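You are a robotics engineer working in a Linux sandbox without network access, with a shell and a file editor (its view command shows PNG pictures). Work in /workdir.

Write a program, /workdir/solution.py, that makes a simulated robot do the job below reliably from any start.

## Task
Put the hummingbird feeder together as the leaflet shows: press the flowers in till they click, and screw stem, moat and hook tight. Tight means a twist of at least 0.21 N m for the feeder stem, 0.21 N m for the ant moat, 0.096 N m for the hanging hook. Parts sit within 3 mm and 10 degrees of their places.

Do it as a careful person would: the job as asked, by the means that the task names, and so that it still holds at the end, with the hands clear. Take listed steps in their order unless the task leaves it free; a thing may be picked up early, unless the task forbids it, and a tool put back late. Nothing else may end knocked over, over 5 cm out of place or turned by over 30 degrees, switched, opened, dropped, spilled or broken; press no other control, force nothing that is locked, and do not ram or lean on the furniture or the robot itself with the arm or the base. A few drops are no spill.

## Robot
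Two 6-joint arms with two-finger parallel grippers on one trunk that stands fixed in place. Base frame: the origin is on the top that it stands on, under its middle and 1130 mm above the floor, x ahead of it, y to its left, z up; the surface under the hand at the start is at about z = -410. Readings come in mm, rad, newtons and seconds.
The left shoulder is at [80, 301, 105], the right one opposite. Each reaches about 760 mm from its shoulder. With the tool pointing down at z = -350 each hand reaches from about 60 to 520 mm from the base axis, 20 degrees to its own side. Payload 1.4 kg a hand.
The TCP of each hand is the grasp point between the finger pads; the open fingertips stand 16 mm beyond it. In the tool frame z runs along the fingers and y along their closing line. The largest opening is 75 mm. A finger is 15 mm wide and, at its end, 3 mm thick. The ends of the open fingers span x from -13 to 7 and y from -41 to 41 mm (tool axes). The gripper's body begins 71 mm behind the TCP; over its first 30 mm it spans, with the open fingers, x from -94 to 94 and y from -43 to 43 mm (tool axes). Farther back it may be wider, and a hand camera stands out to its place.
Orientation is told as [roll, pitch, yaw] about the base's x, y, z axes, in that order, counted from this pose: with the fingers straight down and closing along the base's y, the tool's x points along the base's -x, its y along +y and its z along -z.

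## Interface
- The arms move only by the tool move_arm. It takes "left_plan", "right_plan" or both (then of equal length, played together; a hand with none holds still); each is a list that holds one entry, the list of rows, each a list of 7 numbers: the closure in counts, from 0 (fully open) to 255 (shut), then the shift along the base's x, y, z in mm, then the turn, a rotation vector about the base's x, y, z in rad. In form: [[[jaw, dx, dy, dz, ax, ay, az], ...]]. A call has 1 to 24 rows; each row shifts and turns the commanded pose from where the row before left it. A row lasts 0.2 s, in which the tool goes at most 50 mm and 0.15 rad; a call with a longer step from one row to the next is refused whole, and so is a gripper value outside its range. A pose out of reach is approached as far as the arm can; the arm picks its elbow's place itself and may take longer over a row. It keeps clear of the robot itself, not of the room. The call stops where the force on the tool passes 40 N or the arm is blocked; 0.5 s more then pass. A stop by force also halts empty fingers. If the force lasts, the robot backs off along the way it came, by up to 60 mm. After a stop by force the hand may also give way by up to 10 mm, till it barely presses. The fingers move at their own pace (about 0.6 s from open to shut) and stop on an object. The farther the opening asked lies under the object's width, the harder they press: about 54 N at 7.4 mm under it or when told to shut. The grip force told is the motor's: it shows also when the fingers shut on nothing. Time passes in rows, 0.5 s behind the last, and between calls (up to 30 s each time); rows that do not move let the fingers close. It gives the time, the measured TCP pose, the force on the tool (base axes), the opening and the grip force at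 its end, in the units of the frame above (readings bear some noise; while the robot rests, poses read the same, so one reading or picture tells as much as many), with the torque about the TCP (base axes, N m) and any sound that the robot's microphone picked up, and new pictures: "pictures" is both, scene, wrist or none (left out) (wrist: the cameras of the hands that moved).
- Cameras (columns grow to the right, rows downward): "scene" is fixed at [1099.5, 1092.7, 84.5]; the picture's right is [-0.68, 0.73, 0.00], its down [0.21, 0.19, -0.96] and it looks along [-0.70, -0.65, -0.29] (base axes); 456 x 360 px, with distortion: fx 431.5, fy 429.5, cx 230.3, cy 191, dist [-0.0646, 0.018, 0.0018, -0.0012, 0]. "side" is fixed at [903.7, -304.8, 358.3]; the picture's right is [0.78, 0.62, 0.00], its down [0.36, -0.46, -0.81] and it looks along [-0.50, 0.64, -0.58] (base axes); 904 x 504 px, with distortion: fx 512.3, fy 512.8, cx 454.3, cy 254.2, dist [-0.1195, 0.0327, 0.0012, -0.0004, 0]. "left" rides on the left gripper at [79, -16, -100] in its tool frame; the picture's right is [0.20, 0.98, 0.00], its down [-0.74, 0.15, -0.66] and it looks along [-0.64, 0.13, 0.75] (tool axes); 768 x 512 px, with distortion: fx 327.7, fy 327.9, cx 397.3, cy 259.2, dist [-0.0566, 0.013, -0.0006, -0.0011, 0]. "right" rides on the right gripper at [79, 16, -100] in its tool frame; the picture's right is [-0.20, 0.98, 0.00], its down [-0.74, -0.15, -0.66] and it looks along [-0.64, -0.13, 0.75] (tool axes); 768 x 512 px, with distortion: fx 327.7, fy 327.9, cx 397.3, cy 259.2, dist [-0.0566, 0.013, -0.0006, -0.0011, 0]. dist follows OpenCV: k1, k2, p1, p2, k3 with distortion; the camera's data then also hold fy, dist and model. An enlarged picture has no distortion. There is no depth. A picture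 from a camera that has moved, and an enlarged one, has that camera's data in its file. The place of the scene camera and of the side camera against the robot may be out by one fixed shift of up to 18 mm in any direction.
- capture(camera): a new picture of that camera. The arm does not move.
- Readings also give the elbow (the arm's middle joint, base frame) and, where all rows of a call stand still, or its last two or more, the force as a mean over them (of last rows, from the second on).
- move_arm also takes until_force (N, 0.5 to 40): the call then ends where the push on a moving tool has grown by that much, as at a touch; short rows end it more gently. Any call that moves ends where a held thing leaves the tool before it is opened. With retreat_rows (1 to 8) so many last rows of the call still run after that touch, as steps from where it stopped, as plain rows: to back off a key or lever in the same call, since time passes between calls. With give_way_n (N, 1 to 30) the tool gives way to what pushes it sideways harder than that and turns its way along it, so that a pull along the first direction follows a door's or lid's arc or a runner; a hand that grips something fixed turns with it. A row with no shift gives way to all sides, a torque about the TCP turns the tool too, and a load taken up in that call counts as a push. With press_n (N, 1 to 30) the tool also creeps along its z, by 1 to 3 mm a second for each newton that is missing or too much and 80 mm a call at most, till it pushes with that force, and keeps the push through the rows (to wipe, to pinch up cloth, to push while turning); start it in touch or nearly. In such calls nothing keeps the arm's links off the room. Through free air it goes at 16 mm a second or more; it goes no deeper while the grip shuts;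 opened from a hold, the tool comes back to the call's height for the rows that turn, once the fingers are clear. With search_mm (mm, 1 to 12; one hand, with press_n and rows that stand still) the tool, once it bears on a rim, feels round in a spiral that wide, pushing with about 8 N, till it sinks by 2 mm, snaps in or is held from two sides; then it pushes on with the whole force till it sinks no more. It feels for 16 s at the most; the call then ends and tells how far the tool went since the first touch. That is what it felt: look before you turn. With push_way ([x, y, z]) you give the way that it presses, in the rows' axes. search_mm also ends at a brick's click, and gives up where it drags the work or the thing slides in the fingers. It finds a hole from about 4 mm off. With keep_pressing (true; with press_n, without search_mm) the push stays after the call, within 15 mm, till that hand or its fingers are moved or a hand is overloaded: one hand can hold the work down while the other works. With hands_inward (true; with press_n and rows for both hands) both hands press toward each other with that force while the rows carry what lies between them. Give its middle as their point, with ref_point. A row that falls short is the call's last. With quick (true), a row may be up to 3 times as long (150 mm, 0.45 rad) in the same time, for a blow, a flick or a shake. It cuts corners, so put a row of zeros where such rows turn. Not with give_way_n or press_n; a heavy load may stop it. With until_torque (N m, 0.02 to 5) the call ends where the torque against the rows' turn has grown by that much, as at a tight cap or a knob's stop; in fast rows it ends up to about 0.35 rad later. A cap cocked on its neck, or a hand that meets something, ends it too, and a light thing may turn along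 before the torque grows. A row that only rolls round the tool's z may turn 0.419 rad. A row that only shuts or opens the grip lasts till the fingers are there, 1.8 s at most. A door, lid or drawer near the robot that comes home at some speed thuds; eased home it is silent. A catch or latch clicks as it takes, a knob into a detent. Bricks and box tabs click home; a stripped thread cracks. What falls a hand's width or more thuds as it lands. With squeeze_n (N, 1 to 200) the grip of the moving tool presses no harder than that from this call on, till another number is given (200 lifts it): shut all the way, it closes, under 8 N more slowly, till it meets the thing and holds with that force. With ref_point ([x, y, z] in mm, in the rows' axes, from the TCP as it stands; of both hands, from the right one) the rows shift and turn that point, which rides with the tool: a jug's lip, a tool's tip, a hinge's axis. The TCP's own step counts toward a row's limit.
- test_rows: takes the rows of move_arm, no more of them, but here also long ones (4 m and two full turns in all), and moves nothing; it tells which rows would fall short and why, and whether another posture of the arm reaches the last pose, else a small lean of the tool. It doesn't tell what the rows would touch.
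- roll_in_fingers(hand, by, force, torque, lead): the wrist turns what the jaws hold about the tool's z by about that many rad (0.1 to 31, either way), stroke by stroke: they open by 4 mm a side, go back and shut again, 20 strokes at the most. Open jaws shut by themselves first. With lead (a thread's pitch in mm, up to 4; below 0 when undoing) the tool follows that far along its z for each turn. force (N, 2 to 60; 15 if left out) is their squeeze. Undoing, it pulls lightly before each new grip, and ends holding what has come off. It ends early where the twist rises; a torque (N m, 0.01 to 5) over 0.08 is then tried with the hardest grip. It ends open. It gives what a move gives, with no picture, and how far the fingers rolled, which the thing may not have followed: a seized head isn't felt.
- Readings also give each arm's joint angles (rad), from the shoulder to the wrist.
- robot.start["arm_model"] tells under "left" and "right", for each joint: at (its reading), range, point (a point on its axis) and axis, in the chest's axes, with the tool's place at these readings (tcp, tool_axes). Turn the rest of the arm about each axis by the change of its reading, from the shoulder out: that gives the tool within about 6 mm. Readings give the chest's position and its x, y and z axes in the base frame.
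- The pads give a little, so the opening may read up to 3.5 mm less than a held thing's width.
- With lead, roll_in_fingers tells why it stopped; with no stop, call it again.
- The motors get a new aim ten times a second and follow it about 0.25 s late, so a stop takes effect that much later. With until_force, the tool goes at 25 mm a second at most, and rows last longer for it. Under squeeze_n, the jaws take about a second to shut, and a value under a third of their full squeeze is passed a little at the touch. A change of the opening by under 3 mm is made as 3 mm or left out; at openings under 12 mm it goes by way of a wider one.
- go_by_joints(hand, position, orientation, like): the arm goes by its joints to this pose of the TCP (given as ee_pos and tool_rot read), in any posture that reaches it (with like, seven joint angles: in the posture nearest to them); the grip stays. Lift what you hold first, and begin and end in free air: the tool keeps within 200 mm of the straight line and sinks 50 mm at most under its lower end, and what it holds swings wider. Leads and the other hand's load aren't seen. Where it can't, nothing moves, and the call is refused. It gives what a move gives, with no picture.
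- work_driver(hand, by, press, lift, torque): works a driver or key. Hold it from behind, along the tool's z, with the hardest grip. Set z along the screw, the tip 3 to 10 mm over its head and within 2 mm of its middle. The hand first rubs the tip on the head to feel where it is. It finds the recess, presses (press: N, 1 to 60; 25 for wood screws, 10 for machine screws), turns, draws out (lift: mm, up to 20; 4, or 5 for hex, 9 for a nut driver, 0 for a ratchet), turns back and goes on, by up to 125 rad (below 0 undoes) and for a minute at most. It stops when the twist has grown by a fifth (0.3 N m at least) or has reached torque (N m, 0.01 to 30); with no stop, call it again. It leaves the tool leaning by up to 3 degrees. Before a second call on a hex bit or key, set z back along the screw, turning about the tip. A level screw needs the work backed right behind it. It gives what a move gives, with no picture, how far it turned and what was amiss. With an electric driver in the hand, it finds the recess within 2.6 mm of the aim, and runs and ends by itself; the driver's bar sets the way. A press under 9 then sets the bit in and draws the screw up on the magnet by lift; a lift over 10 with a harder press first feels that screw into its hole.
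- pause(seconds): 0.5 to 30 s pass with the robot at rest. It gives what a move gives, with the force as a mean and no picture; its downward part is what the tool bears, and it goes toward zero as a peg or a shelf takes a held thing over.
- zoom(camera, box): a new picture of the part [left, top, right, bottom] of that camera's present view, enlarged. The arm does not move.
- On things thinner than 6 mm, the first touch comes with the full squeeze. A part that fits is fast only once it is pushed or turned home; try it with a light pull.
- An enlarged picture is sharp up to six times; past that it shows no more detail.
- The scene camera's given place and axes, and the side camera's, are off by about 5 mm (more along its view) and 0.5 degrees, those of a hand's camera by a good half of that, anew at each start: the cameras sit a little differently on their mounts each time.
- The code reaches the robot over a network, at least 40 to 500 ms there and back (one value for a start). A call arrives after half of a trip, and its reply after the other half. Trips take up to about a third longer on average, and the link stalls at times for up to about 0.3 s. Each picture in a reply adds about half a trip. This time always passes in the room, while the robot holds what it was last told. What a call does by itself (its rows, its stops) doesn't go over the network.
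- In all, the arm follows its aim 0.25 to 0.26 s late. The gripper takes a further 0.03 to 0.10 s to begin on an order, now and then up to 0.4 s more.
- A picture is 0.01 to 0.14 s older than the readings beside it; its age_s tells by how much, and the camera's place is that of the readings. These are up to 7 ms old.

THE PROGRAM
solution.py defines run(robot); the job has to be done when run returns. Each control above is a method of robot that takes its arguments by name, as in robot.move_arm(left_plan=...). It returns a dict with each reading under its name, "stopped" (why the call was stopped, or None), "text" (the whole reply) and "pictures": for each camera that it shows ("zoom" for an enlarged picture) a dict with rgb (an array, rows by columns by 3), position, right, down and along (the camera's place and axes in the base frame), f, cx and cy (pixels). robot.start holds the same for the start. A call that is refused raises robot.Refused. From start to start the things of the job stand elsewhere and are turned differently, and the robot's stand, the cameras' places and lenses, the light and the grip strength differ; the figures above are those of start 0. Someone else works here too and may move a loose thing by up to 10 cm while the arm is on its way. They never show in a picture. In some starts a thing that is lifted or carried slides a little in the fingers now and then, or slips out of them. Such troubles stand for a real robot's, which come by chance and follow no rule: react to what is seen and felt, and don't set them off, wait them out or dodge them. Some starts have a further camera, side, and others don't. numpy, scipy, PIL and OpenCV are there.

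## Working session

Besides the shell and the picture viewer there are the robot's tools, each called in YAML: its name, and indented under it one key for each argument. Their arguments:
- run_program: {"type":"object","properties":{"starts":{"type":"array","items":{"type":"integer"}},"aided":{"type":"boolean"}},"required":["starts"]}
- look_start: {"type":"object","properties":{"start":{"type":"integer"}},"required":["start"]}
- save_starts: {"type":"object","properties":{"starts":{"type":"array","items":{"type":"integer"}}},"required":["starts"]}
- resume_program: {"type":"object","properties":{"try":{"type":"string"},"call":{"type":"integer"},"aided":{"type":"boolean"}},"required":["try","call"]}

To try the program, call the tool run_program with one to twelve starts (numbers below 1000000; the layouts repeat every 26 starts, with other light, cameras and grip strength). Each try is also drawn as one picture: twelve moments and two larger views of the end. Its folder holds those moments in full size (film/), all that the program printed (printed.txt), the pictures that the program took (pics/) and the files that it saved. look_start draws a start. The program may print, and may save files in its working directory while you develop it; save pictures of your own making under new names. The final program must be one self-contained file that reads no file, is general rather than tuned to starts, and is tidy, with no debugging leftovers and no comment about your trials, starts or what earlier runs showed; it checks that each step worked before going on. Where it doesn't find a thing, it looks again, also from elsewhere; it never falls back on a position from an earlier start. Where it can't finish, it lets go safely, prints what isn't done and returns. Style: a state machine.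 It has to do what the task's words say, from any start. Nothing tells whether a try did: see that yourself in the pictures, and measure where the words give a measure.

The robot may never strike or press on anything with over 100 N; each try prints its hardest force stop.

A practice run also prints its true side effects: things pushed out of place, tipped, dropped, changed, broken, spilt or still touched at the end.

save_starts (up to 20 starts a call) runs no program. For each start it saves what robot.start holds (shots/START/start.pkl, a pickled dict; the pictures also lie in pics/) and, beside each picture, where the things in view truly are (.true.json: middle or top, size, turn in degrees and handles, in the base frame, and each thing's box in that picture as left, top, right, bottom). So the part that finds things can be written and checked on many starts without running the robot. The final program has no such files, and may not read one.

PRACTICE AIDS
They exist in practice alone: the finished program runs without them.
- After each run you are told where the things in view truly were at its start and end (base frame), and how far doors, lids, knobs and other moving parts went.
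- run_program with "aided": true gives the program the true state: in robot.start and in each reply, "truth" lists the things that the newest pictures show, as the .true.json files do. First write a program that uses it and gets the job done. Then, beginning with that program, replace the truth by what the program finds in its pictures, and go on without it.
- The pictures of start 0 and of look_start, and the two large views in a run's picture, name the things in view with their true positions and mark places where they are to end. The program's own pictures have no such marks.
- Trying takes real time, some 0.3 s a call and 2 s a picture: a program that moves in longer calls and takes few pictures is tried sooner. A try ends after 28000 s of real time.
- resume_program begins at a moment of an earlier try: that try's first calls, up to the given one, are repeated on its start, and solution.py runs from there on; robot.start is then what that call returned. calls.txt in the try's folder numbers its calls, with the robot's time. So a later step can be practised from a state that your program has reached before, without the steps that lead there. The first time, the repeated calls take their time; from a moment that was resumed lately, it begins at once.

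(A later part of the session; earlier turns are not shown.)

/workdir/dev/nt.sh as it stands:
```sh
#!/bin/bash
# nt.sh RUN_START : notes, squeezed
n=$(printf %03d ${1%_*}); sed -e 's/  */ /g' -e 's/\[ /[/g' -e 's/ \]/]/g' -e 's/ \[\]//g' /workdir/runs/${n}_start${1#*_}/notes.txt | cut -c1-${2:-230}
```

run_program:
  starts: [12,15,17,130,131,133,135,137,140,144,151,153]
  aided: true

```text
start 12: the program ran to its end; ended at 1716 s after 817 calls; force stops 0; side effects: feeder stem on the floor; picture: runs/026_start12/film.png
truly, at the start (base frame, mm): nectar dish middle [315.0, 332.0, -379.0], turned 92.0 degrees; perch ring middle [289.0, 139.0, -404.0], turned 95.0 degrees; insect guard middle [479.0, 132.0, -402.0], turned 74.0 degrees; feeder cover middle [305.0, 503.0, -398.0], turned 83.0 degrees; sun shade middle [372.0, 689.0, -393.0], turned 107.0 degrees; flower port middle [456.0, 454.0, -394.0], turned 59.0 degrees; flower port middle [474.0, 485.0, -394.0], turned 59.0 degrees; flower port middle [493.0, 516.0, -394.0], turned 59.0 degrees; flower port middle [422.0, 475.0, -394.0], turned 59.0 degrees; flower port middle [440.0, 506.0, -394.0], turned 59.0 degrees; flower port middle [459.0, 537.0, -394.0], turned 59.0 degrees; feeder stem middle [535.0, 285.0, -361.0], turned 91.0 degrees; ant moat middle [499.0, -13.0, -390.0], turned 59.0 degrees; hanging hook middle [424.0, 309.0, -381.0], turned 70.0 degrees
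truly, at the end (base frame, mm): nectar dish middle [317.0, 332.0, -379.0], turned 93.0 degrees; perch ring middle [317.0, 333.0, -386.0], turned 137.0 degrees; insect guard middle [317.0, 331.0, -392.0], turned 102.0 degrees; feeder cover middle [316.0, 332.0, -370.0], turned 51.0 degrees; sun shade middle [372.0, 689.0, -393.0], turned 107.0 degrees; flower port middle [302.0, 369.0, -370.0], turned 31.0 degrees; flower port middle [291.0, 301.0, -370.0], turned 17.0 degrees; flower port middle [330.0, 294.0, -370.0], turned -13.0 degrees; flower port middle [355.0, 325.0, -370.0], turned 21.0 degrees; flower port middle [341.0, 363.0, -370.0], turned 28.0 degrees; flower port middle [277.0, 338.0, -370.0], turned 62.0 degrees; feeder stem middle [1242.0, 481.0, -1118.0], turned 106.0 degrees; ant moat middle [499.0, -13.0, -390.0], turned 59.0 degrees; hanging hook middle [424.0, 309.0, -381.0], turned 70.0 degrees; leaflet middle [32.0, 417.0, -277.0], turned 96.0 degrees; flower holder middle [454.0, 493.0, -403.0], turned 59.0 degrees
Not done: stem, shade, moat, hook (the stem is not in sight).

start 15: the program ran to its end; ended at 2161 s after 1095 calls; force stops 0; side effects: none; picture: runs/026_start15/film.png
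truly, at the start (base frame, mm): nectar dish middle [341.0, 325.0, -379.0], turned 108.0 degrees; perch ring middle [306.0, 98.0, -404.0], turned 78.0 degrees; insect guard middle [495.0, 154.0, -402.0], turned 91.0 degrees; feeder cover middle [314.0, 493.0, -398.0], turned 85.0 degrees; sun shade middle [320.0, 730.0, -393.0], turned 99.0 degrees; flower port middle [467.0, 462.0, -394.0], turned 84.0 degrees; flower port middle [471.0, 497.0, -394.0], turned 84.0 degrees; flower port middle [475.0, 533.0, -394.0], turned 84.0 degrees; flower port middle [427.0, 466.0, -394.0], turned 84.0 degrees; flower port middle [431.0, 502.0, -394.0], turned 84.0 degrees; flower port middle [435.0, 538.0, -394.0], turned 84.0 degrees; feeder stem middle [550.0, 372.0, -361.0], turned 73.0 degrees; ant moat middle [469.0, 28.0, -390.0], turned 94.0 degrees; hanging hook middle [473.0, 372.0, -381.0], turned 85.0 degrees
truly, at the end (base frame, mm): nectar dish middle [348.0, 330.0, -379.0], turned 99.0 degrees; perch ring middle [349.0, 330.0, -386.0], turned 112.0 degrees; insect guard middle [348.0, 330.0, -392.0], turned 104.0 degrees; feeder cover middle [348.0, 330.0, -370.0], turned 43.0 degrees; sun shade middle [348.0, 330.0, -288.0], turned 31.0 degrees; flower port middle [357.0, 291.0, -370.0], turned 171.0 degrees; flower port middle [310.0, 342.0, -370.0], turned 52.0 degrees; flower port middle [319.0, 303.0, -370.0], turned 57.0 degrees; flower port middle [386.0, 318.0, -370.0], turned 48.0 degrees; flower port middle [377.0, 357.0, -370.0], turned 71.0 degrees; flower port middle [339.0, 369.0, -370.0], turned 58.0 degrees; feeder stem middle [348.0, 330.0, -310.0], turned -60.0 degrees; ant moat middle [348.0, 330.0, -252.0], turned -123.0 degrees; hanging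 hook middle [423.0, 383.0, -392.0], turned 58.0 degrees; flower holder middle [437.0, 494.0, -403.0], turned 81.0 degrees; leaflet middle [59.0, 355.0, -277.0], turned 95.0 degrees
Not done: hook (the hand cannot get at the hook).

start 17: the program ran to its end; ended at 733 s after 367 calls; force stops 0; side effects: none; picture: runs/026_start17/film.png
truly, at the start (base frame, mm): nectar dish middle [314.0, 346.0, -379.0], turned 71.0 degrees; perch ring middle [289.0, 121.0, -404.0], turned 65.0 degrees; insect guard middle [514.0, 146.0, -402.0], turned 96.0 degrees; feeder cover middle [311.0, 517.0, -398.0], turned 91.0 degrees; sun shade middle [312.0, 734.0, -393.0], turned 68.0 degrees; flower port middle [456.0, 505.0, -394.0], turned 77.0 degrees; flower port middle [464.0, 540.0, -394.0], turned 77.0 degrees; flower port middle [472.0, 575.0, -394.0], turned 77.0 degrees; flower port middle [417.0, 514.0, -394.0], turned 77.0 degrees; flower port middle [425.0, 549.0, -394.0], turned 77.0 degrees; flower port middle [433.0, 584.0, -394.0], turned 77.0 degrees; feeder stem middle [472.0, 257.0, -361.0], turned 92.0 degrees; ant moat middle [455.0, 13.0, -390.0], turned 77.0 degrees; hanging hook middle [442.0, 360.0, -381.0], turned 109.0 degrees
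truly, at the end (base frame, mm): nectar dish middle [313.0, 346.0, -379.0], turned 71.0 degrees; perch ring middle [313.0, 347.0, -386.0], turned 129.0 degrees; insect guard middle [514.0, 146.0, -402.0], turned 96.0 degrees; feeder cover middle [311.0, 517.0, -398.0], turned 91.0 degrees; sun shade middle [312.0, 734.0, -393.0], turned 68.0 degrees; flower port middle [456.0, 505.0, -394.0], turned 77.0 degrees; flower port middle [464.0, 540.0, -394.0], turned 77.0 degrees; flower port middle [472.0, 575.0, -394.0], turned 77.0 degrees; flower port middle [417.0, 514.0, -394.0], turned 77.0 degrees; flower port middle [425.0, 549.0, -394.0], turned 77.0 degrees; flower port middle [433.0, 584.0, -394.0], turned 77.0 degrees; feeder stem middle [472.0, 257.0, -361.0], turned 92.0 degrees; ant moat middle [455.0, 13.0, -390.0], turned 77.0 degrees; hanging hook middle [442.0, 360.0, -381.0], turned 109.0 degrees; flower holder middle [444.0, 545.0, -403.0], turned 77.0 degrees
Not done: guard, cover, flower, flower, flower, flower, flower, flower, stem, shade, moat, hook (the guard is not where it was).

start 130: the program ran to its end; ended at 2082 s after 1093 calls; force stops 0; side effects: none; picture: runs/026_start130/film.png
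truly, at the start (base frame, mm): nectar dish middle [343.0, 367.0, -379.0], turned 89.0 degrees; perch ring middle [258.0, 118.0, -404.0], turned 116.0 degrees; insect guard middle [495.0, 176.0, -402.0], turned 92.0 degrees; feeder cover middle [308.0, 529.0, -398.0], turned 86.0 degrees; sun shade middle [368.0, 720.0, -393.0], turned 60.0 degrees; flower port middle [476.0, 516.0, -394.0], turned 97.0 degrees; flower port middle [471.0, 552.0, -394.0], turned 97.0 degrees; flower port middle [466.0, 587.0, -394.0], turned 97.0 degrees; flower port middle [436.0, 511.0, -394.0], turned 97.0 degrees; flower port middle [431.0, 546.0, -394.0], turned 97.0 degrees; flower port middle [427.0, 582.0, -394.0], turned 97.0 degrees; feeder stem middle [470.0, 305.0, -361.0], turned 86.0 degrees; ant moat middle [458.0, 17.0, -390.0], turned 87.0 degrees; hanging hook middle [521.0, 389.0, -381.0], turned 82.0 degrees
truly, at the end (base frame, mm): nectar dish middle [289.0, 377.0, -379.0], turned 77.0 degrees; perch ring middle [288.0, 377.0, -386.0], turned -168.0 degrees; insect guard middle [289.0, 377.0, -392.0], turned 115.0 degrees; feeder cover middle [289.0, 377.0, -370.0], turned 53.0 degrees; sun shade middle [289.0, 377.0, -288.0], turned 14.0 degrees; flower port middle [265.0, 345.0, -370.0], turned 107.0 degrees; flower port middle [305.0, 340.0, -370.0], turned 115.0 degrees; flower port middle [249.0, 381.0, -370.0], turned 110.0 degrees; flower port middle [273.0, 413.0, -370.0], turned 73.0 degrees; flower port middle [313.0, 409.0, -370.0], turned 70.0 degrees; flower port middle [329.0, 372.0, -370.0], turned 22.0 degrees; feeder stem middle [289.0, 377.0, -310.0], turned 77.0 degrees; ant moat middle [289.0, 377.0, -252.0], turned 116.0 degrees;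 hanging hook middle [289.0, 377.0, -213.0], turned 39.0 degrees
The feeder is put together.

start 131: the program ran to its end; ended at 1905 s after 1036 calls; force stops 0; side effects: none; picture: runs/026_start131/film.png
truly, at the start (base frame, mm): nectar dish middle [331.0, 313.0, -379.0], turned 88.0 degrees; perch ring middle [312.0, 88.0, -404.0], turned 92.0 degrees; insect guard middle [488.0, 125.0, -402.0], turned 91.0 degrees; feeder cover middle [284.0, 517.0, -398.0], turned 99.0 degrees; sun shade middle [460.0, 689.0, -393.0], turned 77.0 degrees; flower port middle [450.0, 458.0, -394.0], turned 99.0 degrees; flower port middle [444.0, 494.0, -394.0], turned 99.0 degrees; flower port middle [438.0, 529.0, -394.0], turned 99.0 degrees; flower port middle [410.0, 452.0, -394.0], turned 99.0 degrees; flower port middle [404.0, 487.0, -394.0], turned 99.0 degrees; flower port middle [398.0, 523.0, -394.0], turned 99.0 degrees; feeder stem middle [551.0, 284.0, -361.0], turned 57.0 degrees; ant moat middle [452.0, 2.0, -390.0], turned 75.0 degrees; hanging hook middle [516.0, 375.0, -381.0], turned 86.0 degrees
truly, at the end (base frame, mm): nectar dish middle [331.0, 316.0, -379.0], turned 77.0 degrees; perch ring middle [331.0, 315.0, -386.0], turned 150.0 degrees; insect guard middle [332.0, 316.0, -392.0], turned -1.0 degrees; feeder cover middle [331.0, 315.0, -370.0], turned 45.0 degrees; sun shade middle [331.0, 315.0, -288.0], turned 21.0 degrees; flower port middle [292.0, 326.0, -370.0], turned 80.0 degrees; flower port middle [321.0, 354.0, -370.0], turned 51.0 degrees; flower port middle [359.0, 344.0, -370.0], turned 63.0 degrees; flower port middle [303.0, 287.0, -370.0], turned 112.0 degrees; flower port middle [370.0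, 305.0, -370.0], turned 114.0 degrees; flower port middle [342.0, 277.0, -370.0], turned 78.0 degrees; feeder stem middle [331.0, 316.0, -310.0], turned -84.0 degrees; ant moat middle [331.0, 316.0, -252.0], turned 85.0 degrees; hanging hook middle [332.0, 316.0, -213.0], turned -8.0 degrees; leaflet middle [91.0, 304.0, -277.0], turned 89.0 degrees
The feeder is put together.

start 133: the program ran to its end; ended at 2101 s after 937 calls; force stops 0; side effects: none; picture: runs/026_start133/film.png
truly, at the start (base frame, mm): nectar dish middle [312.0, 325.0, -379.0], turned 83.0 degrees; perch ring middle [289.0, 49.0, -404.0], turned 119.0 degrees; insect guard middle [494.0, 123.0, -402.0], turned 101.0 degrees; feeder cover middle [291.0, 537.0, -398.0], turned 81.0 degrees; sun shade middle [365.0, 737.0, -393.0], turned 113.0 degrees; flower port middle [477.0, 484.0, -394.0], turned 95.0 degrees; flower port middle [474.0, 520.0, -394.0], turned 95.0 degrees; flower port middle [471.0, 556.0, -394.0], turned 95.0 degrees; flower port middle [438.0, 480.0, -394.0], turned 95.0 degrees; flower port middle [434.0, 516.0, -394.0], turned 95.0 degrees; flower port middle [431.0, 552.0, -394.0], turned 95.0 degrees; feeder stem middle [430.0, 266.0, -361.0], turned 57.0 degrees; ant moat middle [512.0, 7.0, -390.0], turned 89.0 degrees; hanging hook middle [454.0, 343.0, -381.0], turned 85.0 degrees
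truly, at the end (base frame, mm): nectar dish middle [309.0, 324.0, -379.0], turned 83.0 degrees; perch ring middle [308.0, 324.0, -386.0], turned -174.0 degrees; insect guard middle [309.0, 324.0, -392.0], turned 129.0 degrees; feeder cover middle [308.0, 325.0, -370.0], turned 41.0 degrees; sun shade middle [365.0, 737.0, -393.0], turned 113.0 degrees; flower port middle [278.0, 298.0, -370.0], turned 56.0 degrees; flower port middle [270.0, 338.0, -370.0], turned 29.0 degrees; flower port middle [388.0, 199.0, -399.0], turned -138.0 degrees; flower port middle [300.0, 364.0, -370.0], turned 69.0 degrees; flower port middle [338.0, 351.0, -370.0], turned 63.0 degrees; flower port middle [346.0, 312.0, -370.0], turned 52.0 degrees; feeder stem middle [430.0, 266.0, -361.0], turned 57.0 degrees; ant moat middle [512.0, 7.0, -390.0], turned 89.0 degrees; hanging hook middle [454.0, 343.0, -381.0], turned 85.0 degrees; flower holder middle [447.0, 515.0, -403.0], turned 95.0 degrees; leaflet middle [62.0, 406.0, -277.0], turned 86.0 degrees
Not done: flower, stem, shade, moat, hook (the flower cannot be held straight).

start 135: the program ran to its end; ended at 1945 s after 953 calls; force stops 0; side effects: none; picture: runs/026_start135/film.png
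truly, at the start (base frame, mm): nectar dish middle [345.0, 305.0, -379.0], turned 104.0 degrees; perch ring middle [290.0, 47.0, -404.0], turned 107.0 degrees; insect guard middle [492.0, 154.0, -402.0], turned 87.0 degrees; feeder cover middle [294.0, 485.0, -398.0], turned 90.0 degrees; sun shade middle [355.0, 690.0, -393.0], turned 112.0 degrees; flower port middle [499.0, 469.0, -394.0], turned 115.0 degrees; flower port middle [483.0, 501.0, -394.0], turned 115.0 degrees; flower port middle [468.0, 534.0, -394.0], turned 115.0 degrees; flower port middle [462.0, 452.0, -394.0], turned 115.0 degrees; flower port middle [447.0, 484.0, -394.0], turned 115.0 degrees; flower port middle [432.0, 517.0, -394.0], turned 115.0 degrees; feeder stem middle [498.0, 262.0, -361.0], turned 61.0 degrees; ant moat middle [520.0, 45.0, -390.0], turned 95.0 degrees; hanging hook middle [502.0, 327.0, -381.0], turned 129.0 degrees
truly, at the end (base frame, mm): nectar dish middle [333.0, 305.0, -379.0], turned 104.0 degrees; perch ring middle [334.0, 304.0, -386.0], turned -175.0 degrees; insect guard middle [333.0, 305.0, -392.0], turned 108.0 degrees; feeder cover middle [333.0, 304.0, -370.0], turned 53.0 degrees; sun shade middle [355.0, 690.0, -393.0], turned 112.0 degrees; flower port middle [293.0, 309.0, -370.0], turned 92.0 degrees; flower port middle [317.0, 341.0, -370.0], turned 133.0 degrees; flower port middle [357.0, 336.0, -370.0], turned 148.0 degrees; flower port middle [373.0, 299.0, -370.0], turned 92.0 degrees; flower port middle [404.0, 93.0, -399.0], turned 85.0 degrees; flower port middle [349.0, 267.0, -370.0], turned 136.0 degrees; feeder stem middle [498.0, 262.0, -361.0], turned 61.0 degrees; ant moat middle [520.0, 45.0, -390.0], turned 95.0 degrees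; hanging hook middle [502.0, 327.0, -381.0], turned 129.0 degrees; flower holder middle [456.0, 489.0, -403.0], turned 115.0 degrees
Not done: flower, stem, shade, moat, hook (the flower cannot be held straight).

start 137: the program ran to its end; ended at 1944 s after 951 calls; force stops 0; side effects: none; picture: runs/026_start137/film.png
truly, at the start (base frame, mm): nectar dish middle [367.0, 301.0, -379.0], turned 92.0 degrees; perch ring middle [270.0, 55.0, -404.0], turned 84.0 degrees; insect guard middle [472.0, 120.0, -402.0], turned 90.0 degrees; feeder cover middle [299.0, 517.0, -398.0], turned 105.0 degrees; sun shade middle [319.0, 744.0, -393.0], turned 87.0 degrees; flower port middle [515.0, 484.0, -394.0], turned 105.0 degrees; flower port middle [506.0, 519.0, -394.0], turned 105.0 degrees; flower port middle [497.0, 554.0, -394.0], turned 105.0 degrees; flower port middle [477.0, 474.0, -394.0], turned 105.0 degrees; flower port middle [467.0, 508.0, -394.0], turned 105.0 degrees; flower port middle [458.0, 543.0, -394.0], turned 105.0 degrees; feeder stem middle [482.0, 257.0, -361.0], turned 69.0 degrees; ant moat middle [521.0, 25.0, -390.0], turned 93.0 degrees; hanging hook middle [495.0, 336.0, -381.0], turned 87.0 degrees
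truly, at the end (base frame, mm): nectar dish middle [367.0, 302.0, -379.0], turned 92.0 degrees; perch ring middle [368.0, 302.0, -386.0], turned 116.0 degrees; insect guard middle [367.0, 302.0, -392.0], turned 113.0 degrees; feeder cover middle [367.0, 301.0, -370.0], turned 62.0 degrees; sun shade middle [319.0, 744.0, -393.0], turned 87.0 degrees; flower port middle [327.0, 300.0, -370.0], turned 90.0 degrees; flower port middle [345.0, 335.0, -370.0], turned 132.0 degrees; flower port middle [385.0, 337.0, -370.0], turned 31.0 degrees; flower port middle [407.0, 303.0, -370.0], turned 89.0 degrees; flower port middle [388.0, 268.0, -370.0], turned 89.0 degrees; flower port middle [404.0, 112.0, -399.0], turned 148.0 degrees; feeder stem middle [482.0, 257.0, -361.0], turned 69.0 degrees; ant moat middle [521.0, 25.0, -390.0], turned 93.0 degrees; hanging hook middle [495.0, 336.0, -381.0], turned 87.0 degrees; flower holder middle [480.0, 511.0, -403.0], turned 104.0 degrees; leaflet middle [86.0, 414.0, -277.0], turned 87.0 degrees
Not done: flower, stem, shade, moat, hook (the flower cannot be held straight).

start 140: the program ran to its end; ended at 813 s after 468 calls; force stops 0; side effects: none; picture: runs/026_start140/film.png
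truly, at the start (base frame, mm): nectar dish middle [321.0, 307.0, -379.0], turned 105.0 degrees; perch ring middle [298.0, 78.0, -404.0], turned 106.0 degrees; insect guard middle [499.0, 111.0, -402.0], turned 97.0 degrees; feeder cover middle [290.0, 545.0, -398.0], turned 90.0 degrees; sun shade middle [439.0, 719.0, -393.0], turned 86.0 degrees; flower port middle [496.0, 484.0, -394.0], turned 126.0 degrees; flower port middle [475.0, 513.0, -394.0], turned 126.0 degrees; flower port middle [453.0, 542.0, -394.0], turned 126.0 degrees; flower port middle [464.0, 460.0, -394.0], turned 126.0 degrees; flower port middle [442.0, 489.0, -394.0], turned 126.0 degrees; flower port middle [421.0, 518.0, -394.0], turned 126.0 degrees; feeder stem middle [475.0, 240.0, -361.0], turned 95.0 degrees; ant moat middle [452.0, 10.0, -390.0], turned 88.0 degrees; hanging hook middle [452.0, 327.0, -381.0], turned 121.0 degrees
truly, at the end (base frame, mm): nectar dish middle [321.0, 307.0, -379.0], turned 105.0 degrees; perch ring middle [320.0, 307.0, -386.0], turned 118.0 degrees; insect guard middle [321.0, 307.0, -392.0], turned 122.0 degrees; feeder cover middle [321.0, 307.0, -370.0], turned 45.0 degrees; sun shade middle [439.0, 719.0, -393.0], turned 86.0 degrees; flower port middle [292.0, 279.0, -370.0], turned 109.0 degrees; flower port middle [282.0, 318.0, -370.0], turned 164.0 degrees; flower port middle [310.0, 346.0, -370.0], turned 134.0 degrees; flower port middle [416.0, 472.0, -401.0], turned -162.0 degrees; flower port middle [349.0, 336.0, -370.0], turned 146.0 degrees; flower port middle [359.0, 297.0, -370.0], turned 125.0 degrees; feeder stem middle [475.0, 240.0, -361.0], turned 95.0 degrees; ant moat middle [452.0, 10.0, -390.0], turned 88.0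 degrees; hanging hook middle [452.0, 327.0, -381.0], turned 121.0 degrees; flower holder middle [458.0, 502.0, -403.0], turned 126.0 degrees; leaflet middle [79.0, 476.0, -277.0], turned 98.0 degrees
Not done: flower, stem, shade, moat, hook (the hand cannot get at the flower).

start 144: the program ran to its end; ended at 1828 s after 1060 calls; force stops 0; side effects: none; picture: runs/026_start144/film.png
truly, at the start (base frame, mm): nectar dish middle [343.0, 363.0, -379.0], turned 76.0 degrees; perch ring middle [275.0, 43.0, -404.0], turned 83.0 degrees; insect guard middle [474.0, 121.0, -402.0], turned 91.0 degrees; feeder cover middle [293.0, 535.0, -398.0], turned 94.0 degrees; sun shade middle [365.0, 710.0, -393.0], turned 80.0 degrees; flower port middle [483.0, 501.0, -394.0], turned 103.0 degrees; flower port middle [475.0, 536.0, -394.0], turned 103.0 degrees; flower port middle [467.0, 571.0, -394.0], turned 103.0 degrees; flower port middle [444.0, 492.0, -394.0], turned 103.0 degrees; flower port middle [436.0, 527.0, -394.0], turned 103.0 degrees; flower port middle [428.0, 562.0, -394.0], turned 103.0 degrees; feeder stem middle [365.0, 246.0, -361.0], turned 122.0 degrees; ant moat middle [439.0, -29.0, -390.0], turned 86.0 degrees; hanging hook middle [533.0, 392.0, -381.0], turned 124.0 degrees
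truly, at the end (base frame, mm): nectar dish middle [341.0, 349.0, -379.0], turned 59.0 degrees; perch ring middle [341.0, 349.0, -386.0], turned 123.0 degrees; insect guard middle [341.0, 349.0, -392.0], turned 7.0 degrees; feeder cover middle [341.0, 349.0, -370.0], turned 40.0 degrees; sun shade middle [342.0, 348.0, -288.0], turned 28.0 degrees; flower port middle [348.0, 309.0, -370.0], turned 54.0 degrees; flower port middle [310.0, 323.0, -370.0], turned 128.0 degrees; flower port middle [304.0, 363.0, -370.0], turned 123.0 degrees; flower port middle [334.0, 388.0, -370.0], turned 92.0 degrees; flower port middle [372.0, 374.0, -370.0], turned 54.0 degrees; flower port middle [379.0, 335.0, -370.0], turned 116.0 degrees; feeder stem middle [341.0, 349.0, -310.0], turned -28.0 degrees; ant moat middle [341.0, 349.0, -252.0], turned 40.0 degrees; hanging hook middle [268.0, 235.0, -403.0], turned 31.0 degrees; leaflet middle [66.0, 414.0, -277.0], turned 91.0 degrees; flower holder middle [452.0, 529.0, -403.0], turned 103.0 degrees
Not done: hook (the fingers missed the hook).

start 151: the program ran to its end; ended at 1918 s after 1038 calls; force stops 0; side effects: none; picture: runs/026_start151/film.png
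truly, at the start (base frame, mm): nectar dish middle [345.0, 356.0, -379.0], turned 64.0 degrees; perch ring middle [315.0, 130.0, -404.0], turned 93.0 degrees; insect guard middle [506.0, 145.0, -402.0], turned 100.0 degrees; feeder cover middle [260.0, 551.0, -398.0], turned 88.0 degrees; sun shade middle [393.0, 725.0, -393.0], turned 69.0 degrees; flower port middle [490.0, 490.0, -394.0], turned 73.0 degrees; flower port middle [500.0, 525.0, -394.0], turned 73.0 degrees; flower port middle [511.0, 559.0, -394.0], turned 73.0 degrees; flower port middle [452.0, 502.0, -394.0], turned 73.0 degrees; flower port middle [462.0, 536.0, -394.0], turned 73.0 degrees; flower port middle [473.0, 571.0, -394.0], turned 73.0 degrees; feeder stem middle [545.0, 272.0, -361.0], turned 92.0 degrees; ant moat middle [356.0, -25.0, -390.0], turned 52.0 degrees; hanging hook middle [547.0, 320.0, -381.0], turned 107.0 degrees
truly, at the end (base frame, mm): nectar dish middle [341.0, 359.0, -379.0], turned 52.0 degrees; perch ring middle [342.0, 359.0, -386.0], turned 115.0 degrees; insect guard middle [341.0, 359.0, -392.0], turned 118.0 degrees; feeder cover middle [341.0, 358.0, -370.0], turned 33.0 degrees; sun shade middle [341.0, 359.0, -288.0], turned 14.0 degrees; flower port middle [306.0, 376.0, -370.0], turned 55.0 degrees; flower port middle [308.0, 336.0, -370.0], turned 10.0 degrees; flower port middle [344.0, 318.0, -370.0], turned 43.0 degrees; flower port middle [377.0, 340.0, -370.0], turned 11.0 degrees; flower port middle [375.0, 380.0, -370.0], turned 58.0 degrees; flower port middle [339.0, 398.0, -370.0], turned 61.0 degrees; feeder stem middle [341.0, 359.0, -310.0], turned -12.0 degrees; ant moat middle [341.0, 359.0, -252.0], turned 178.0 degrees; hanging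 hook middle [341.0, 359.0, -213.0], turned -177.0 degrees
The feeder is put together.

start 153: the program ran to its end; ended at 1826 s after 958 calls; force stops 0; side effects: none; picture: runs/026_start153/film.png
truly, at the start (base frame, mm): nectar dish middle [361.0, 351.0, -379.0], turned 108.0 degrees; perch ring middle [302.0, 133.0, -404.0], turned 94.0 degrees; insect guard middle [487.0, 140.0, -402.0], turned 80.0 degrees; feeder cover middle [336.0, 518.0, -398.0], turned 88.0 degrees; sun shade middle [345.0, 738.0, -393.0], turned 78.0 degrees; flower port middle [504.0, 492.0, -394.0], turned 65.0 degrees; flower port middle [519.0, 525.0, -394.0], turned 65.0 degrees; flower port middle [534.0, 557.0, -394.0], turned 65.0 degrees; flower port middle [468.0, 509.0, -394.0], turned 65.0 degrees; flower port middle [483.0, 542.0, -394.0], turned 65.0 degrees; flower port middle [498.0, 575.0, -394.0], turned 65.0 degrees; feeder stem middle [504.0, 357.0, -361.0], turned 107.0 degrees; ant moat middle [406.0, -31.0, -390.0], turned 69.0 degrees; hanging hook middle [527.0, 434.0, -381.0], turned 79.0 degrees
truly, at the end (base frame, mm): nectar dish middle [368.0, 344.0, -379.0], turned 102.0 degrees; perch ring middle [367.0, 344.0, -386.0], turned 102.0 degrees; insect guard middle [368.0, 344.0, -392.0], turned 101.0 degrees; feeder cover middle [367.0, 344.0, -370.0], turned 54.0 degrees; sun shade middle [369.0, 344.0, -288.0], turned 20.0 degrees; flower port middle [351.0, 380.0, -370.0], turned 63.0 degrees; flower port middle [327.0, 348.0, -370.0], turned 21.0 degrees; flower port middle [344.0, 311.0, -370.0], turned 77.0 degrees; flower port middle [407.0, 340.0, -370.0], turned 19.0 degrees; flower port middle [384.0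, 308.0, -370.0], turned 35.0 degrees; flower port middle [391.0, 377.0, -370.0], turned -8.0 degrees; feeder stem middle [368.0, 344.0, -310.0], turned 88.0 degrees; ant moat middle [368.0, 344.0, -252.0], turned 99.0 degrees; hanging hook middle [558.0, 400.0, -403.0], turned 28.0 degrees; flower holder middle [496.0, 531.0, -403.0], turned 65.0 degrees; leaflet middle [64.0, 293.0, -277.0], turned 98.0 degrees
Not done: hook (the hand cannot get at the hook).
```

```bash
cd /workdir/dev; for s in 12 15 17 130 131 133 135 137 140 144 151 153; do echo "=== $s"; ./nt.sh 26_$s 150 | grep -E "DROP|SETBACK|attitude|Traceback|Error|SET_DOWN" | awk '{k=$0; sub(/^\[[0-9]+\] /,"",k); if (k==p) n++; else {if (n) print "   x" n+1; n=0; print}; p=k} END{if(n) print "   x" n+1}' | head -34; done
```

```text
=== 12
[395] DROP flower 30
[397] SETBACK the flower has slipped out of the fingers
[420] attitude flower 0.5433089 [500.55 513.04 0.99] 14.17 T(489 513 z5 y63 t17)
[477] DROP stem 30
[479] SETBACK the stem has slipped out of the fingers
[516] attitude stem -0.2752175 [276.76 393.24 18.85] 52.57 T(1242 481 z-756 y106 t92)
[516] SETBACK the stem is not in sight
[539] attitude stem -0.25244895 [276.57 394.98 13.18] 49.96 T(1242 481 z-756 y106 t92)
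[539] SETBACK the stem is not in sight
[562] attitude stem -0.27111813 [251.73 308.72 15.71] 88.22 T(1242 481 z-756 y106 t92)
[562] SETBACK the stem is not in sight
[585] attitude stem -0.26694575 [296.96 403.66 44.37] 115.95 T(1242 481 z-756 y106 t92)
[585] SETBACK the stem is not in sight
[608] attitude stem -0.1700995 [287.56 397.14 27.52] 52.91 T(1242 481 z-756 y106 t92)
[608] SETBACK the stem is not in sight
[631] attitude stem -0.19558026 [254.87 371.35 10.95] 61.54 T(1242 481 z-756 y106 t92)
[631] SETBACK the stem is not in sight
[654] attitude stem -0.24767554 [252.26 307.37 12.54] 88.30 T(1242 481 z-756 y106 t92)
[654] SETBACK the stem is not in sight
[677] attitude stem -0.22819251 [242.76 356.59 10.22] 54.87 T(1242 481 z-756 y106 t92)
[677] SETBACK the stem is not in sight
[700] attitude stem -0.055163592 [286.8 348. 82.19] 146.74 T(1242 481 z-756 y106 t92)
[700] SETBACK the stem is not in sight
[723] attitude stem -0.29358354 [250.71 309.82 18.21] 87.98 T(1242 481 z-756 y106 t92)
[723] SETBACK the stem is not in sight
[746] attitude stem -0.28513297 [276.68 390.86 17.55] 47.75 T(1242 481 z-756 y106 t92)
[746] SETBACK the stem is not in sight
[769] attitude stem -0.23656611 [309.76 404.06 57.] 115.43 T(1242 481 z-756 y106 t92)
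[769] SETBACK the stem is not in sight
[792] attitude stem -0.3133211 [257.69 301.03 4.18] 19.51 T(1242 481 z-756 y106 t92)
[792] SETBACK the stem is not in sight
[815] attitude stem -0.25142777 [247.8 342.36 11.33] 64.81 T(1242 481 z-756 y106 t92)
[815] SETBACK the stem is not in sight
=== 15
[290] DROP flower 0
[292] SETBACK the flower has slipped out of the fingers
[323] attitude flower 0.5402378 [426.81 396.79 3.03] 51.44 T(423 395 z-1 y-44 t56)
[643] SETBACK the fingers missed the moat
[677] attitude moat 0.82684606 [262.67 149.52 25.57] 93.84 T(246 157 z5 y-98 t90)
[689] == SET_DOWN moat
[716] attitude moat 0.7703294 [438.56 82.27 24.48] 91.23 T(424 79 z5 y-60 t90)
[728] == SET_DOWN moat
[965] DROP hook 30
[967] SETBACK the hook has slipped out of the fingers
[995] SETBACK the fingers missed the hook
[1003] SETBACK the hook is not where it was
   x2
[1049] attitude hook 0.47875568 [445.67 363.75 7.82] 54.87 T(423 383 z-10 y58 t72)
[1050] SETBACK the hand cannot get at the hook
   x11
=== 17
[80] SETBACK the guard is not where it was
   x15
=== 130
[335] DROP flower 0
[337] SETBACK the flower has slipped out of the fingers
[360] attitude flower 0.8008461 [460.92 560.95 13.85] 58.90 T(469 567 z11 y-19 t56)
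[403] == SET_DOWN flower
[431] attitude flower 0.6945162 [478.88 152.66 3.48] 59.25 T(474 147 z-1 y-174 t56)
[624] SETBACK the hand does not come to its place
   x2
[829] DROP hook 0
[831] SETBACK the hook has slipped out of the fingers
=== 131
[232] DROP flower 0
[234] SETBACK the flower has slipped out of the fingers
[258] attitude flower 0.742629 [424.83 434.34 14.23] 61.78 T(417 447 z10 y100 t61)
[423] DROP stem 30
[425] SETBACK the stem has slipped out of the fingers
[455] attitude stem 0.4371203 [516.79 267.77 13.16] 90.71 T(474 268 z-36 y104 t92)
[467] == SET_DOWN stem
=== 133
[276] DROP flower 70
[278] SETBACK the flower has slipped out of the fingers
[300] attitude flower 0.737022 [468.53 542.13 31.74] 177.18 T(472 542 z13 y-151 t180)
[386] == SET_DOWN flower
[412] attitude flower 0.5505943 [393.58 193.19 21.22] 179.09 T(392 193 z0 y80 t180)
[423] == SET_DOWN flower
[451] attitude flower 0.7479863 [388.72 198.23 21.54] 177.18 T(388 197 z0 y69 t180)
[462] == SET_DOWN flower
[489] attitude flower 0.7438635 [400.51 199.16 21.22] 178.99 T(400 199 z0 y-83 t180)
[500] == SET_DOWN flower
[527] attitude flower 0.7373652 [390.46 197.02 21.23] 178.95 T(389 196 z0 y-107 t180)
[538] == SET_DOWN flower
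[565] attitude flower 0.4664375 [387.9 197.96 21.45] 177.64 T(387 197 z0 y-147 t180)
[579] == SET_DOWN flower
[606] attitude flower 0.6664105 [393.86 196.35 21.71] 176.58 T(392 197 z0 y-179 t180)
[617] == SET_DOWN flower
[644] attitude flower 0.7163237 [396.13 200.47 21.47] 177.65 T(396 200 z0 y14 t180)
[655] == SET_DOWN flower
[683] attitude flower 0.7468147 [393.16 197.5 21.67] 176.41 T(392 198 z0 y2 t180)
[694] == SET_DOWN flower
[721] attitude flower 0.7743971 [398.24 199.82 21.57] 177.25 T(397 200 z0 y-167 t180)
[733] == SET_DOWN flower
[761] attitude flower 0.6367768 [389.02 198.26 21.55] 177.08 T(389 198 z0 y180 t180)
[772] == SET_DOWN flower
[799] attitude flower 0.46280408 [396.51 201.09 21.44] 177.92 T(396 201 z0 y15 t180)
[810] == SET_DOWN flower
[838] attitude flower 0.73840594 [394.22 200.06 21.45] 177.84 T(394 200 z0 y-37 t180)
[849] == SET_DOWN flower
[876] attitude flower 0.75682396 [388.5 197.04 21.61] 177.11 T(388 197 z0 y-82 t180)
[887] == SET_DOWN flower
[915] attitude flower 0.7220405 [389.63 196.87 21.36] 178.26 T(389 196 z0 y-129 t180)
[926] == SET_DOWN flower
=== 135
[197] DROP flower 70
[199] SETBACK the flower has slipped out of the fingers
[228] attitude flower 0.5369212 [306.32 476.06 21.48] 177.71 T(316 476 z0 y-17 t180)
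[398] == SET_DOWN flower
[425] attitude flower 0.5881912 [401.2 98.16 22.07] 174.44 T(407 100 z0 y-31 t180)
[439] == SET_DOWN flower
[466] attitude flower 0.6454938 [398.85 94.3 21.36] 178.28 T(406 94 z0 y39 t180)
[477] == SET_DOWN flower
[505] attitude flower 0.7259238 [398.24 95.99 21.24] 178.87 T(406 96 z0 y77 t180)
[516] == SET_DOWN flower
[543] attitude flower 0.7514171 [394.81 92.61 21.52] 177.23 T(401 93 z0 y102 t180)
[555] == SET_DOWN flower
[583] attitude flower 0.5569118 [401.05 95.89 21.23] 178.89 T(408 96 z0 y152 t180)
[594] == SET_DOWN flower
[621] attitude flower 0.7016372 [393.36 94.22 21.23] 178.79 T(401 95 z0 y159 t180)
[632] == SET_DOWN flower
[659] attitude flower 0.57725996 [400.33 112.73 21.45] 177.63 T(407 114 z0 y175 t180)
[670] == SET_DOWN flower
[697] attitude flower 0.73463774 [393.98 89.32 21.42] 177.99 T(401 90 z0 y-111 t180)
[709] == SET_DOWN flower
[736] attitude flower 0.74638295 [396.97 92.09 21.39] 178.14 T(404 93 z0 y-60 t180)
[748] == SET_DOWN flower
[774] attitude flower 0.548837 [398.27 94.19 21.43] 177.77 T(405 94 z0 y-21 t180)
[785] == SET_DOWN flower
[813] attitude flower 0.5896811 [408.44 108.77 21.27] 178.76 T(416 109 z0 y-87 t180)
[824] == SET_DOWN flower
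[852] attitude flower 0.60044694 [394.67 96.5 21.21] 179.41 T(402 97 z0 y-8 t180)
[864] == SET_DOWN flower
[891] attitude flower 0.7511819 [395.5 92.46 21.53] 177.15 T(403 93 z0 y50 t180)
[902] == SET_DOWN flower
[930] attitude flower 0.73329526 [407.72 111.81 21.55] 177.17 T(415 112 z0 y23 t180)
[942] == SET_DOWN flower
=== 137
[152] DROP flower 30
[154] SETBACK the flower has slipped out of the fingers
[177] attitude flower 0.8084983 [409.84 528.25 21.21] 179.41 T(413 529 z0 y47 t180)
[397] == SET_DOWN flower
[424] attitude flower 0.59424984 [406.38 108.77 21.4] 178.07 T(406 110 z0 y-78 t180)
[435] == SET_DOWN flower
[463] attitude flower 0.7070911 [407.53 109.9 21.44] 177.92 T(406 111 z0 y-142 t180)
[474] == SET_DOWN flower
[501] attitude flower 0.7414358 [400.34 113.16 21.23] 178.86 T(399 115 z0 y175 t180)
[512] == SET_DOWN flower
[540] attitude flower 0.7739315 [392.41 91.3 21.32] 178.53 T(391 93 z0 y-129 t180)
[551] == SET_DOWN flower
[578] attitude flower 0.49503687 [395.97 95.14 21.22] 179.03 T(395 97 z0 y-100 t180)
[589] == SET_DOWN flower
[616] attitude flower 0.56237644 [405.74 110.02 21.44] 177.80 T(405 112 z0 y-148 t180)
[627] == SET_DOWN flower
[656] attitude flower 0.555378 [403.54 113.58 21.39] 178.18 T(404 115 z0 y152 t180)
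[667] == SET_DOWN flower
[695] attitude flower 0.72912747 [405.6 115.49 21.22] 179.23 T(405 117 z0 y42 t180)
[708] == SET_DOWN flower
[734] attitude flower 0.7424272 [390.31 93.45 21.37] 178.24 T(389 95 z0 y51 t180)
[745] == SET_DOWN flower
[773] attitude flower 0.5847662 [404.61 115.76 24.85] 176.50 T(405 116 z0 y-1 t180)
[784] == SET_DOWN flower
[812] attitude flower 0.5732827 [390.65 96.45 24.4] 179.29 T(390 98 z0 y74 t180)
[823] == SET_DOWN flower
[851] attitude flower 0.6671253 [406.55 116.59 21.22] 179.09 T(405 118 z0 y5 t180)
[862] == SET_DOWN flower
[889] attitude flower 0.7106996 [408.85 117.72 21.22] 179.09 T(409 119 z0 y-46 t180)
[900] == SET_DOWN flower
[929] attitude flower 0.7301922 [409.97 115.74 21.27] 178.57 T(409 118 z0 y-139 t180)
[940] == SET_DOWN flower
=== 140
[298] DROP flower 30
[300] SETBACK the flower has slipped out of the fingers
[324] attitude flower 0.86452836 [424.81 457.98 3.05] 53.56 T(416 472 z-1 y-162 t56)
[401] SETBACK the hand cannot get at the flower
   x15
=== 144
[122] SETBACK the arm was stopped on its way
[373] DROP flower 70
[375] SETBACK the flower has slipped out of the fingers
[398] attitude flower 0.8919759 [484.37 477.08 11.34] 53.40 T(476 489 z11 y61 t56)
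[443] DROP stem 70
[445] SETBACK the stem has slipped out of the fingers
[474] attitude stem 0.69201857 [345.9 229.78 12.64] 88.79 T(302 215 z-36 y118 t92)
[485] == SET_DOWN stem
[672] == SET_DOWN moat
[849] SETBACK the fingers missed the hook
   x15
=== 151
[153] DROP flower 30
[155] SETBACK the flower has slipped out of the fingers
[178] attitude flower 0.7928421 [445.44 497.03 4.82] 3.55 T(449 503 z5 y73 t15)
[580] DROP moat 0
[582] SETBACK the moat has slipped out of the fingers
[604] SETBACK the moat is not where it was
[627] attitude moat 0.7487791 [256.49 -13.62 34.29] 148.49 T(274 -7 z-1 y105 t149)
[638] == SET_DOWN moat
[639] SETBACK the arm was stopped on its way
=== 153
[220] DROP flower 0
[222] SETBACK the flower has slipped out of the fingers
[245] attitude flower 0.91335064 [493.28 512.72 14.78] 72.94 T(481 532 z10 y0 t61)
[405] == SET_DOWN flower
[434] attitude flower 0.44640073 [474.93 154.36 3.1] 52.72 T(461 157 z-1 y152 t56)
[816] DROP hook 0
[818] SETBACK the hook has slipped out of the fingers
[845] SETBACK the fingers missed the hook
   x4
[898] SETBACK the hook is not where it was
[921] attitude hook 0.815279 [552.19 413.92 16.69] 104.75 T(558 400 z-22 y28 t100)
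[922] SETBACK the hand cannot get at the hook
   x9
```

```bash
cd /workdir/dev; ./nt.sh 26_17 200 | awk -F'[][]' '$2>=68 && $2<=125' | head -60; echo; ./nt.sh 26_15 220 | awk -F'[][]' '$2>=600 && $2<=660' | head -60
```

```text
[68] lower (0, 0) 28.00 [1.26 0.17 28.97] T(313 348 z35 y129 t2) 
[69] lower (0, 0) 24.50 [0.92 -0.82 25.18] T(313 347 z30 y129 t2) 
[70] lower (0, 0) 21.00 [0.57 -1.15 21.93] T(313 347 z27 y129 t2) 
[71] lower (0, 0) 17.50 [0.54 -1.22 18.34] T(312 346 z23 y129 t2) 
[72] lower (0, 0) 14.00 [1.25 -0.8 15.94] T(313 347 z21 y129 t2) 
[72] == RELEASE ring
[75] == CHECK ring
[76] feeder 0 False 1 0.65 256 [-0.25 -0.91 -0.01] 0.00 T(313 346 z0 y71 t0)
[76] check 0.75 [1.76 -0.91 -0.03] [-0.49 -0.91] 0.40 T(313 347 z18 y129 t0) T(313 346 z0 y71 t0)
[76] == CHOOSE None
[76] == APPROACH guard
[79] down [0.31 3.55 -1.12] [2. -1. -1. 8. -2. 1.] [-0.9 1. -1. -1. -1. -0.9]
[80] SETBACK the guard is not where it was
[80] == RECOVER guard
[84] == CHOOSE guard
[84] == SEEK guard
[95] == CHOOSE guard
[95] == APPROACH guard
[99] down [3.94 -0.23 0.25] [1. -0. 0. 7. 1. 0.] [-0.9 1. -1. -1. -1. -0.9]
[100] SETBACK the guard is not where it was
[100] == RECOVER guard
[104] == CHOOSE guard
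[104] == SEEK guard
[115] == CHOOSE guard
[115] == APPROACH guard
[119] down [0.23 2.27 -1.27] [1. 2. -6. 7. 0. 1.] [-0.9 1. -1. -1. -1. -0.9]
[120] SETBACK the guard is not where it was
[120] == RECOVER guard
[124] == CHOOSE guard
[124] == SEEK guard

[600] down [0.96 -1.26 0.81] [6. -4. 2. 5. 5. 2.] [-1. 1. -1. -1. -1. -1.]
[601] down [0.05 -0.18 0.33] [7. -6. 0. 10. 3. 3.] [-1. 1. -1. -1. -1. -1.]
[602] lower (0, 0) 124.50 [-0.96 -0.11 125.28] T(344 326 z124 y42 t1) 
[603] lower (0, 0) 120.58 [-0.41 0.16 120.78] T(344 326 z120 y41 t1) 
[604] lower (0, 0) 116.67 [-0.62 0.33 117.47] T(344 326 z117 y41 t1) 
[605] lower (0, 0) 112.75 [0.06 0.3 113.61] T(344 326 z113 y41 t1) 
[606] lower (0, 0) 108.83 [0.51 0.22 109.5] T(345 326 z109 y41 t1) 
[607] lower (0, 0) 104.92 [-0.23 0.67 106.32] T(344 326 z106 y41 t1) 
[608] lower (0, 0) 101.00 [-0.35 0.59 105.81] T(344 326 z106 y41 t1) 
[608] == RELEASE shade
[611] == CHECK shade
[612] feeder 0 False 11 0.85 402 [-0.12 -0.39 0.01] -3.41 T(345 326 z0 y103 t0)
[612] check 0.92 [-0.22 0.07 0.03] [-0.3 0.36] 0.72 T(344 326 z105 y41 t0) T(345 326 z0 y103 t0)
[612] == CHOOSE None
[612] == APPROACH moat
[615] down [0.72 3.36 -2.79] [7. -7. 0. 11. 2. 3.] [-0.9 1. -1. -1. -1. -0.9]
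[616] look 80 [-0.45 2.78 -0.35] 0.00 yaw 0.00 tilt 20.00 T(469 28 z0 y94 t0)
[617] down [2.75 1.63 -2.22] [5. -4. 1. 8. 2. 1.] [-0.9 1. -1. 1. -1. -0.9]
[618] look 25 [0.9 0.24 0.5] 0.00 yaw 0.00 tilt 20.00 T(469 28 z0 y94 t0)
[618] == GRASP moat
[619] down [0.54 1.16 -2.02] [3. 2. -8. 11. 3. 1.] [-0.9 1. -1. 1. -1. -0.9]
[620] down [-2.09 0.46 -1.98] [2. 7. -12. 12. 3. 1.] [-0.9 1. -1. 1. -1. -0.9]
[621] down [0.74 -0.64 1.62] [3. 9. -12. 12. 3. 2.] [-0.9 1. -1. 1. -1. -0.9]
[622] at grasp [0.59 -0.26 -1.28] T(469 28 z0 y94 t0)
[623] closed 46.20 T(469 29 z0 y94 t0)
[625] held 3 0.77 [0.23 -0.02 0.] [-0.83 0.12] T(469 29 z41 y94 t1) [468.3 20.74 41.83]
[625] held 12 0.88 [-0.09 -0.37 0.23] [-2.12 0.56] T(469 29 z41 y94 t1) [467.98 20.39 42.06]
[625] == CARRY moat
[627] down [-0.67 0.28 0.85] [3. 7. -10. 11. 2. 2.] [-1. 1. -1. -1. -1. -1.]
[628] held 3 0.81 [0.15 0.48 0.02] [0.72 -0.3] T(342 324 z174 y133 t1) [342.21 321.29 170.13]
[628] feeder 0 False 11 0.90 351 [-0.03 0.7 0.01] 4.84 T(345 326 z0 y103 t0)
[628] == INSERT moat
[629] down [-0.74 -0.33 1.3] [3. 5. -5. 6. 5. 3.] [-1. 1. -1. -1. -1. -1.]
[630] held 3 0.78 [0.06 0.12 0.02] [0.35 -0.33] T(342 325 z161 y133 t1) [342.13 322.54 156.69]
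[630] held 12 0.90 [-1.26 0.07 1.11] [0.8 0.19] T(342 325 z161 y133 t1) [340.81 322.48 157.79]
[630] feeder 0 False 11 0.95 315 [0.16 0.05 0.01] 4.44 T(345 326 z0 y103 t0)
[631] feeder 0 True 11 0.41 21 [-1.28 0.45 -0.] 0.00 T(345 326 z0 y103 t0)
[632] down [-0.26 -0.16 1.1] [3. 3. -1. 2. 3. 2.] [-1. 1. -1. -1. -1. -1.]
[633] lower (0, 0) 146.50 [-0.12 -0.26 146.32] T(341 325 z150 y133 t1) 
[634] lower (0, 0) 142.25 [-0.01 -0.18 145.22] T(341 325 z149 y133 t1) 
[634] == RELEASE moat
[636] ! ['heard: thud']
[637] == SCREW moat
[639] down [-0.43 0.66 -0.94] [3. 0. 1. 3. 3. 1.] [-1. 1. -1. -1. -1. -1.]
[640] feeder 0 False 12 0.65 468 [1.2 1.12 0.01] -1.08 T(345 327 z0 y103 t0)
[641] feeder 0 True 12 0.33 114 [-0.27 0.55 0.01] -0.00 T(345 327 z0 y103 t0)
[642] down [0.02 0.02 -0.04] [-1. 2. 3. -2. -2. -2.] [-1. 1. -1. -1. -1. -1.]
[643] regrip 0.00 [-0.87 -0.02 -0.12] T(246 157 z5 y-98 t90)
[643] SETBACK the fingers missed the moat
[643] == RECOVER moat
[648] feeder 0 False 12 0.66 506 [-0.08 -0.36 0.] 3.63 T(345 327 z0 y103 t0)
[648] check 0.00 [0. 0. 0.] [-0. 0.] 0.00 T(246 157 z5 y-98 t90) T(345 327 z0 y103 t0)
[650] feeder 0 False 12 0.68 516 [-0.39 -0.12 0.01] 1.88 T(345 327 z0 y103 t0)
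[650] check 0.00 [0. 0. 0.] [0. 0.] 0.00 T(246 157 z5 y-98 t90) T(345 327 z0 y103 t0)
[650] == CHOOSE moat
[650] == SEEK moat
```

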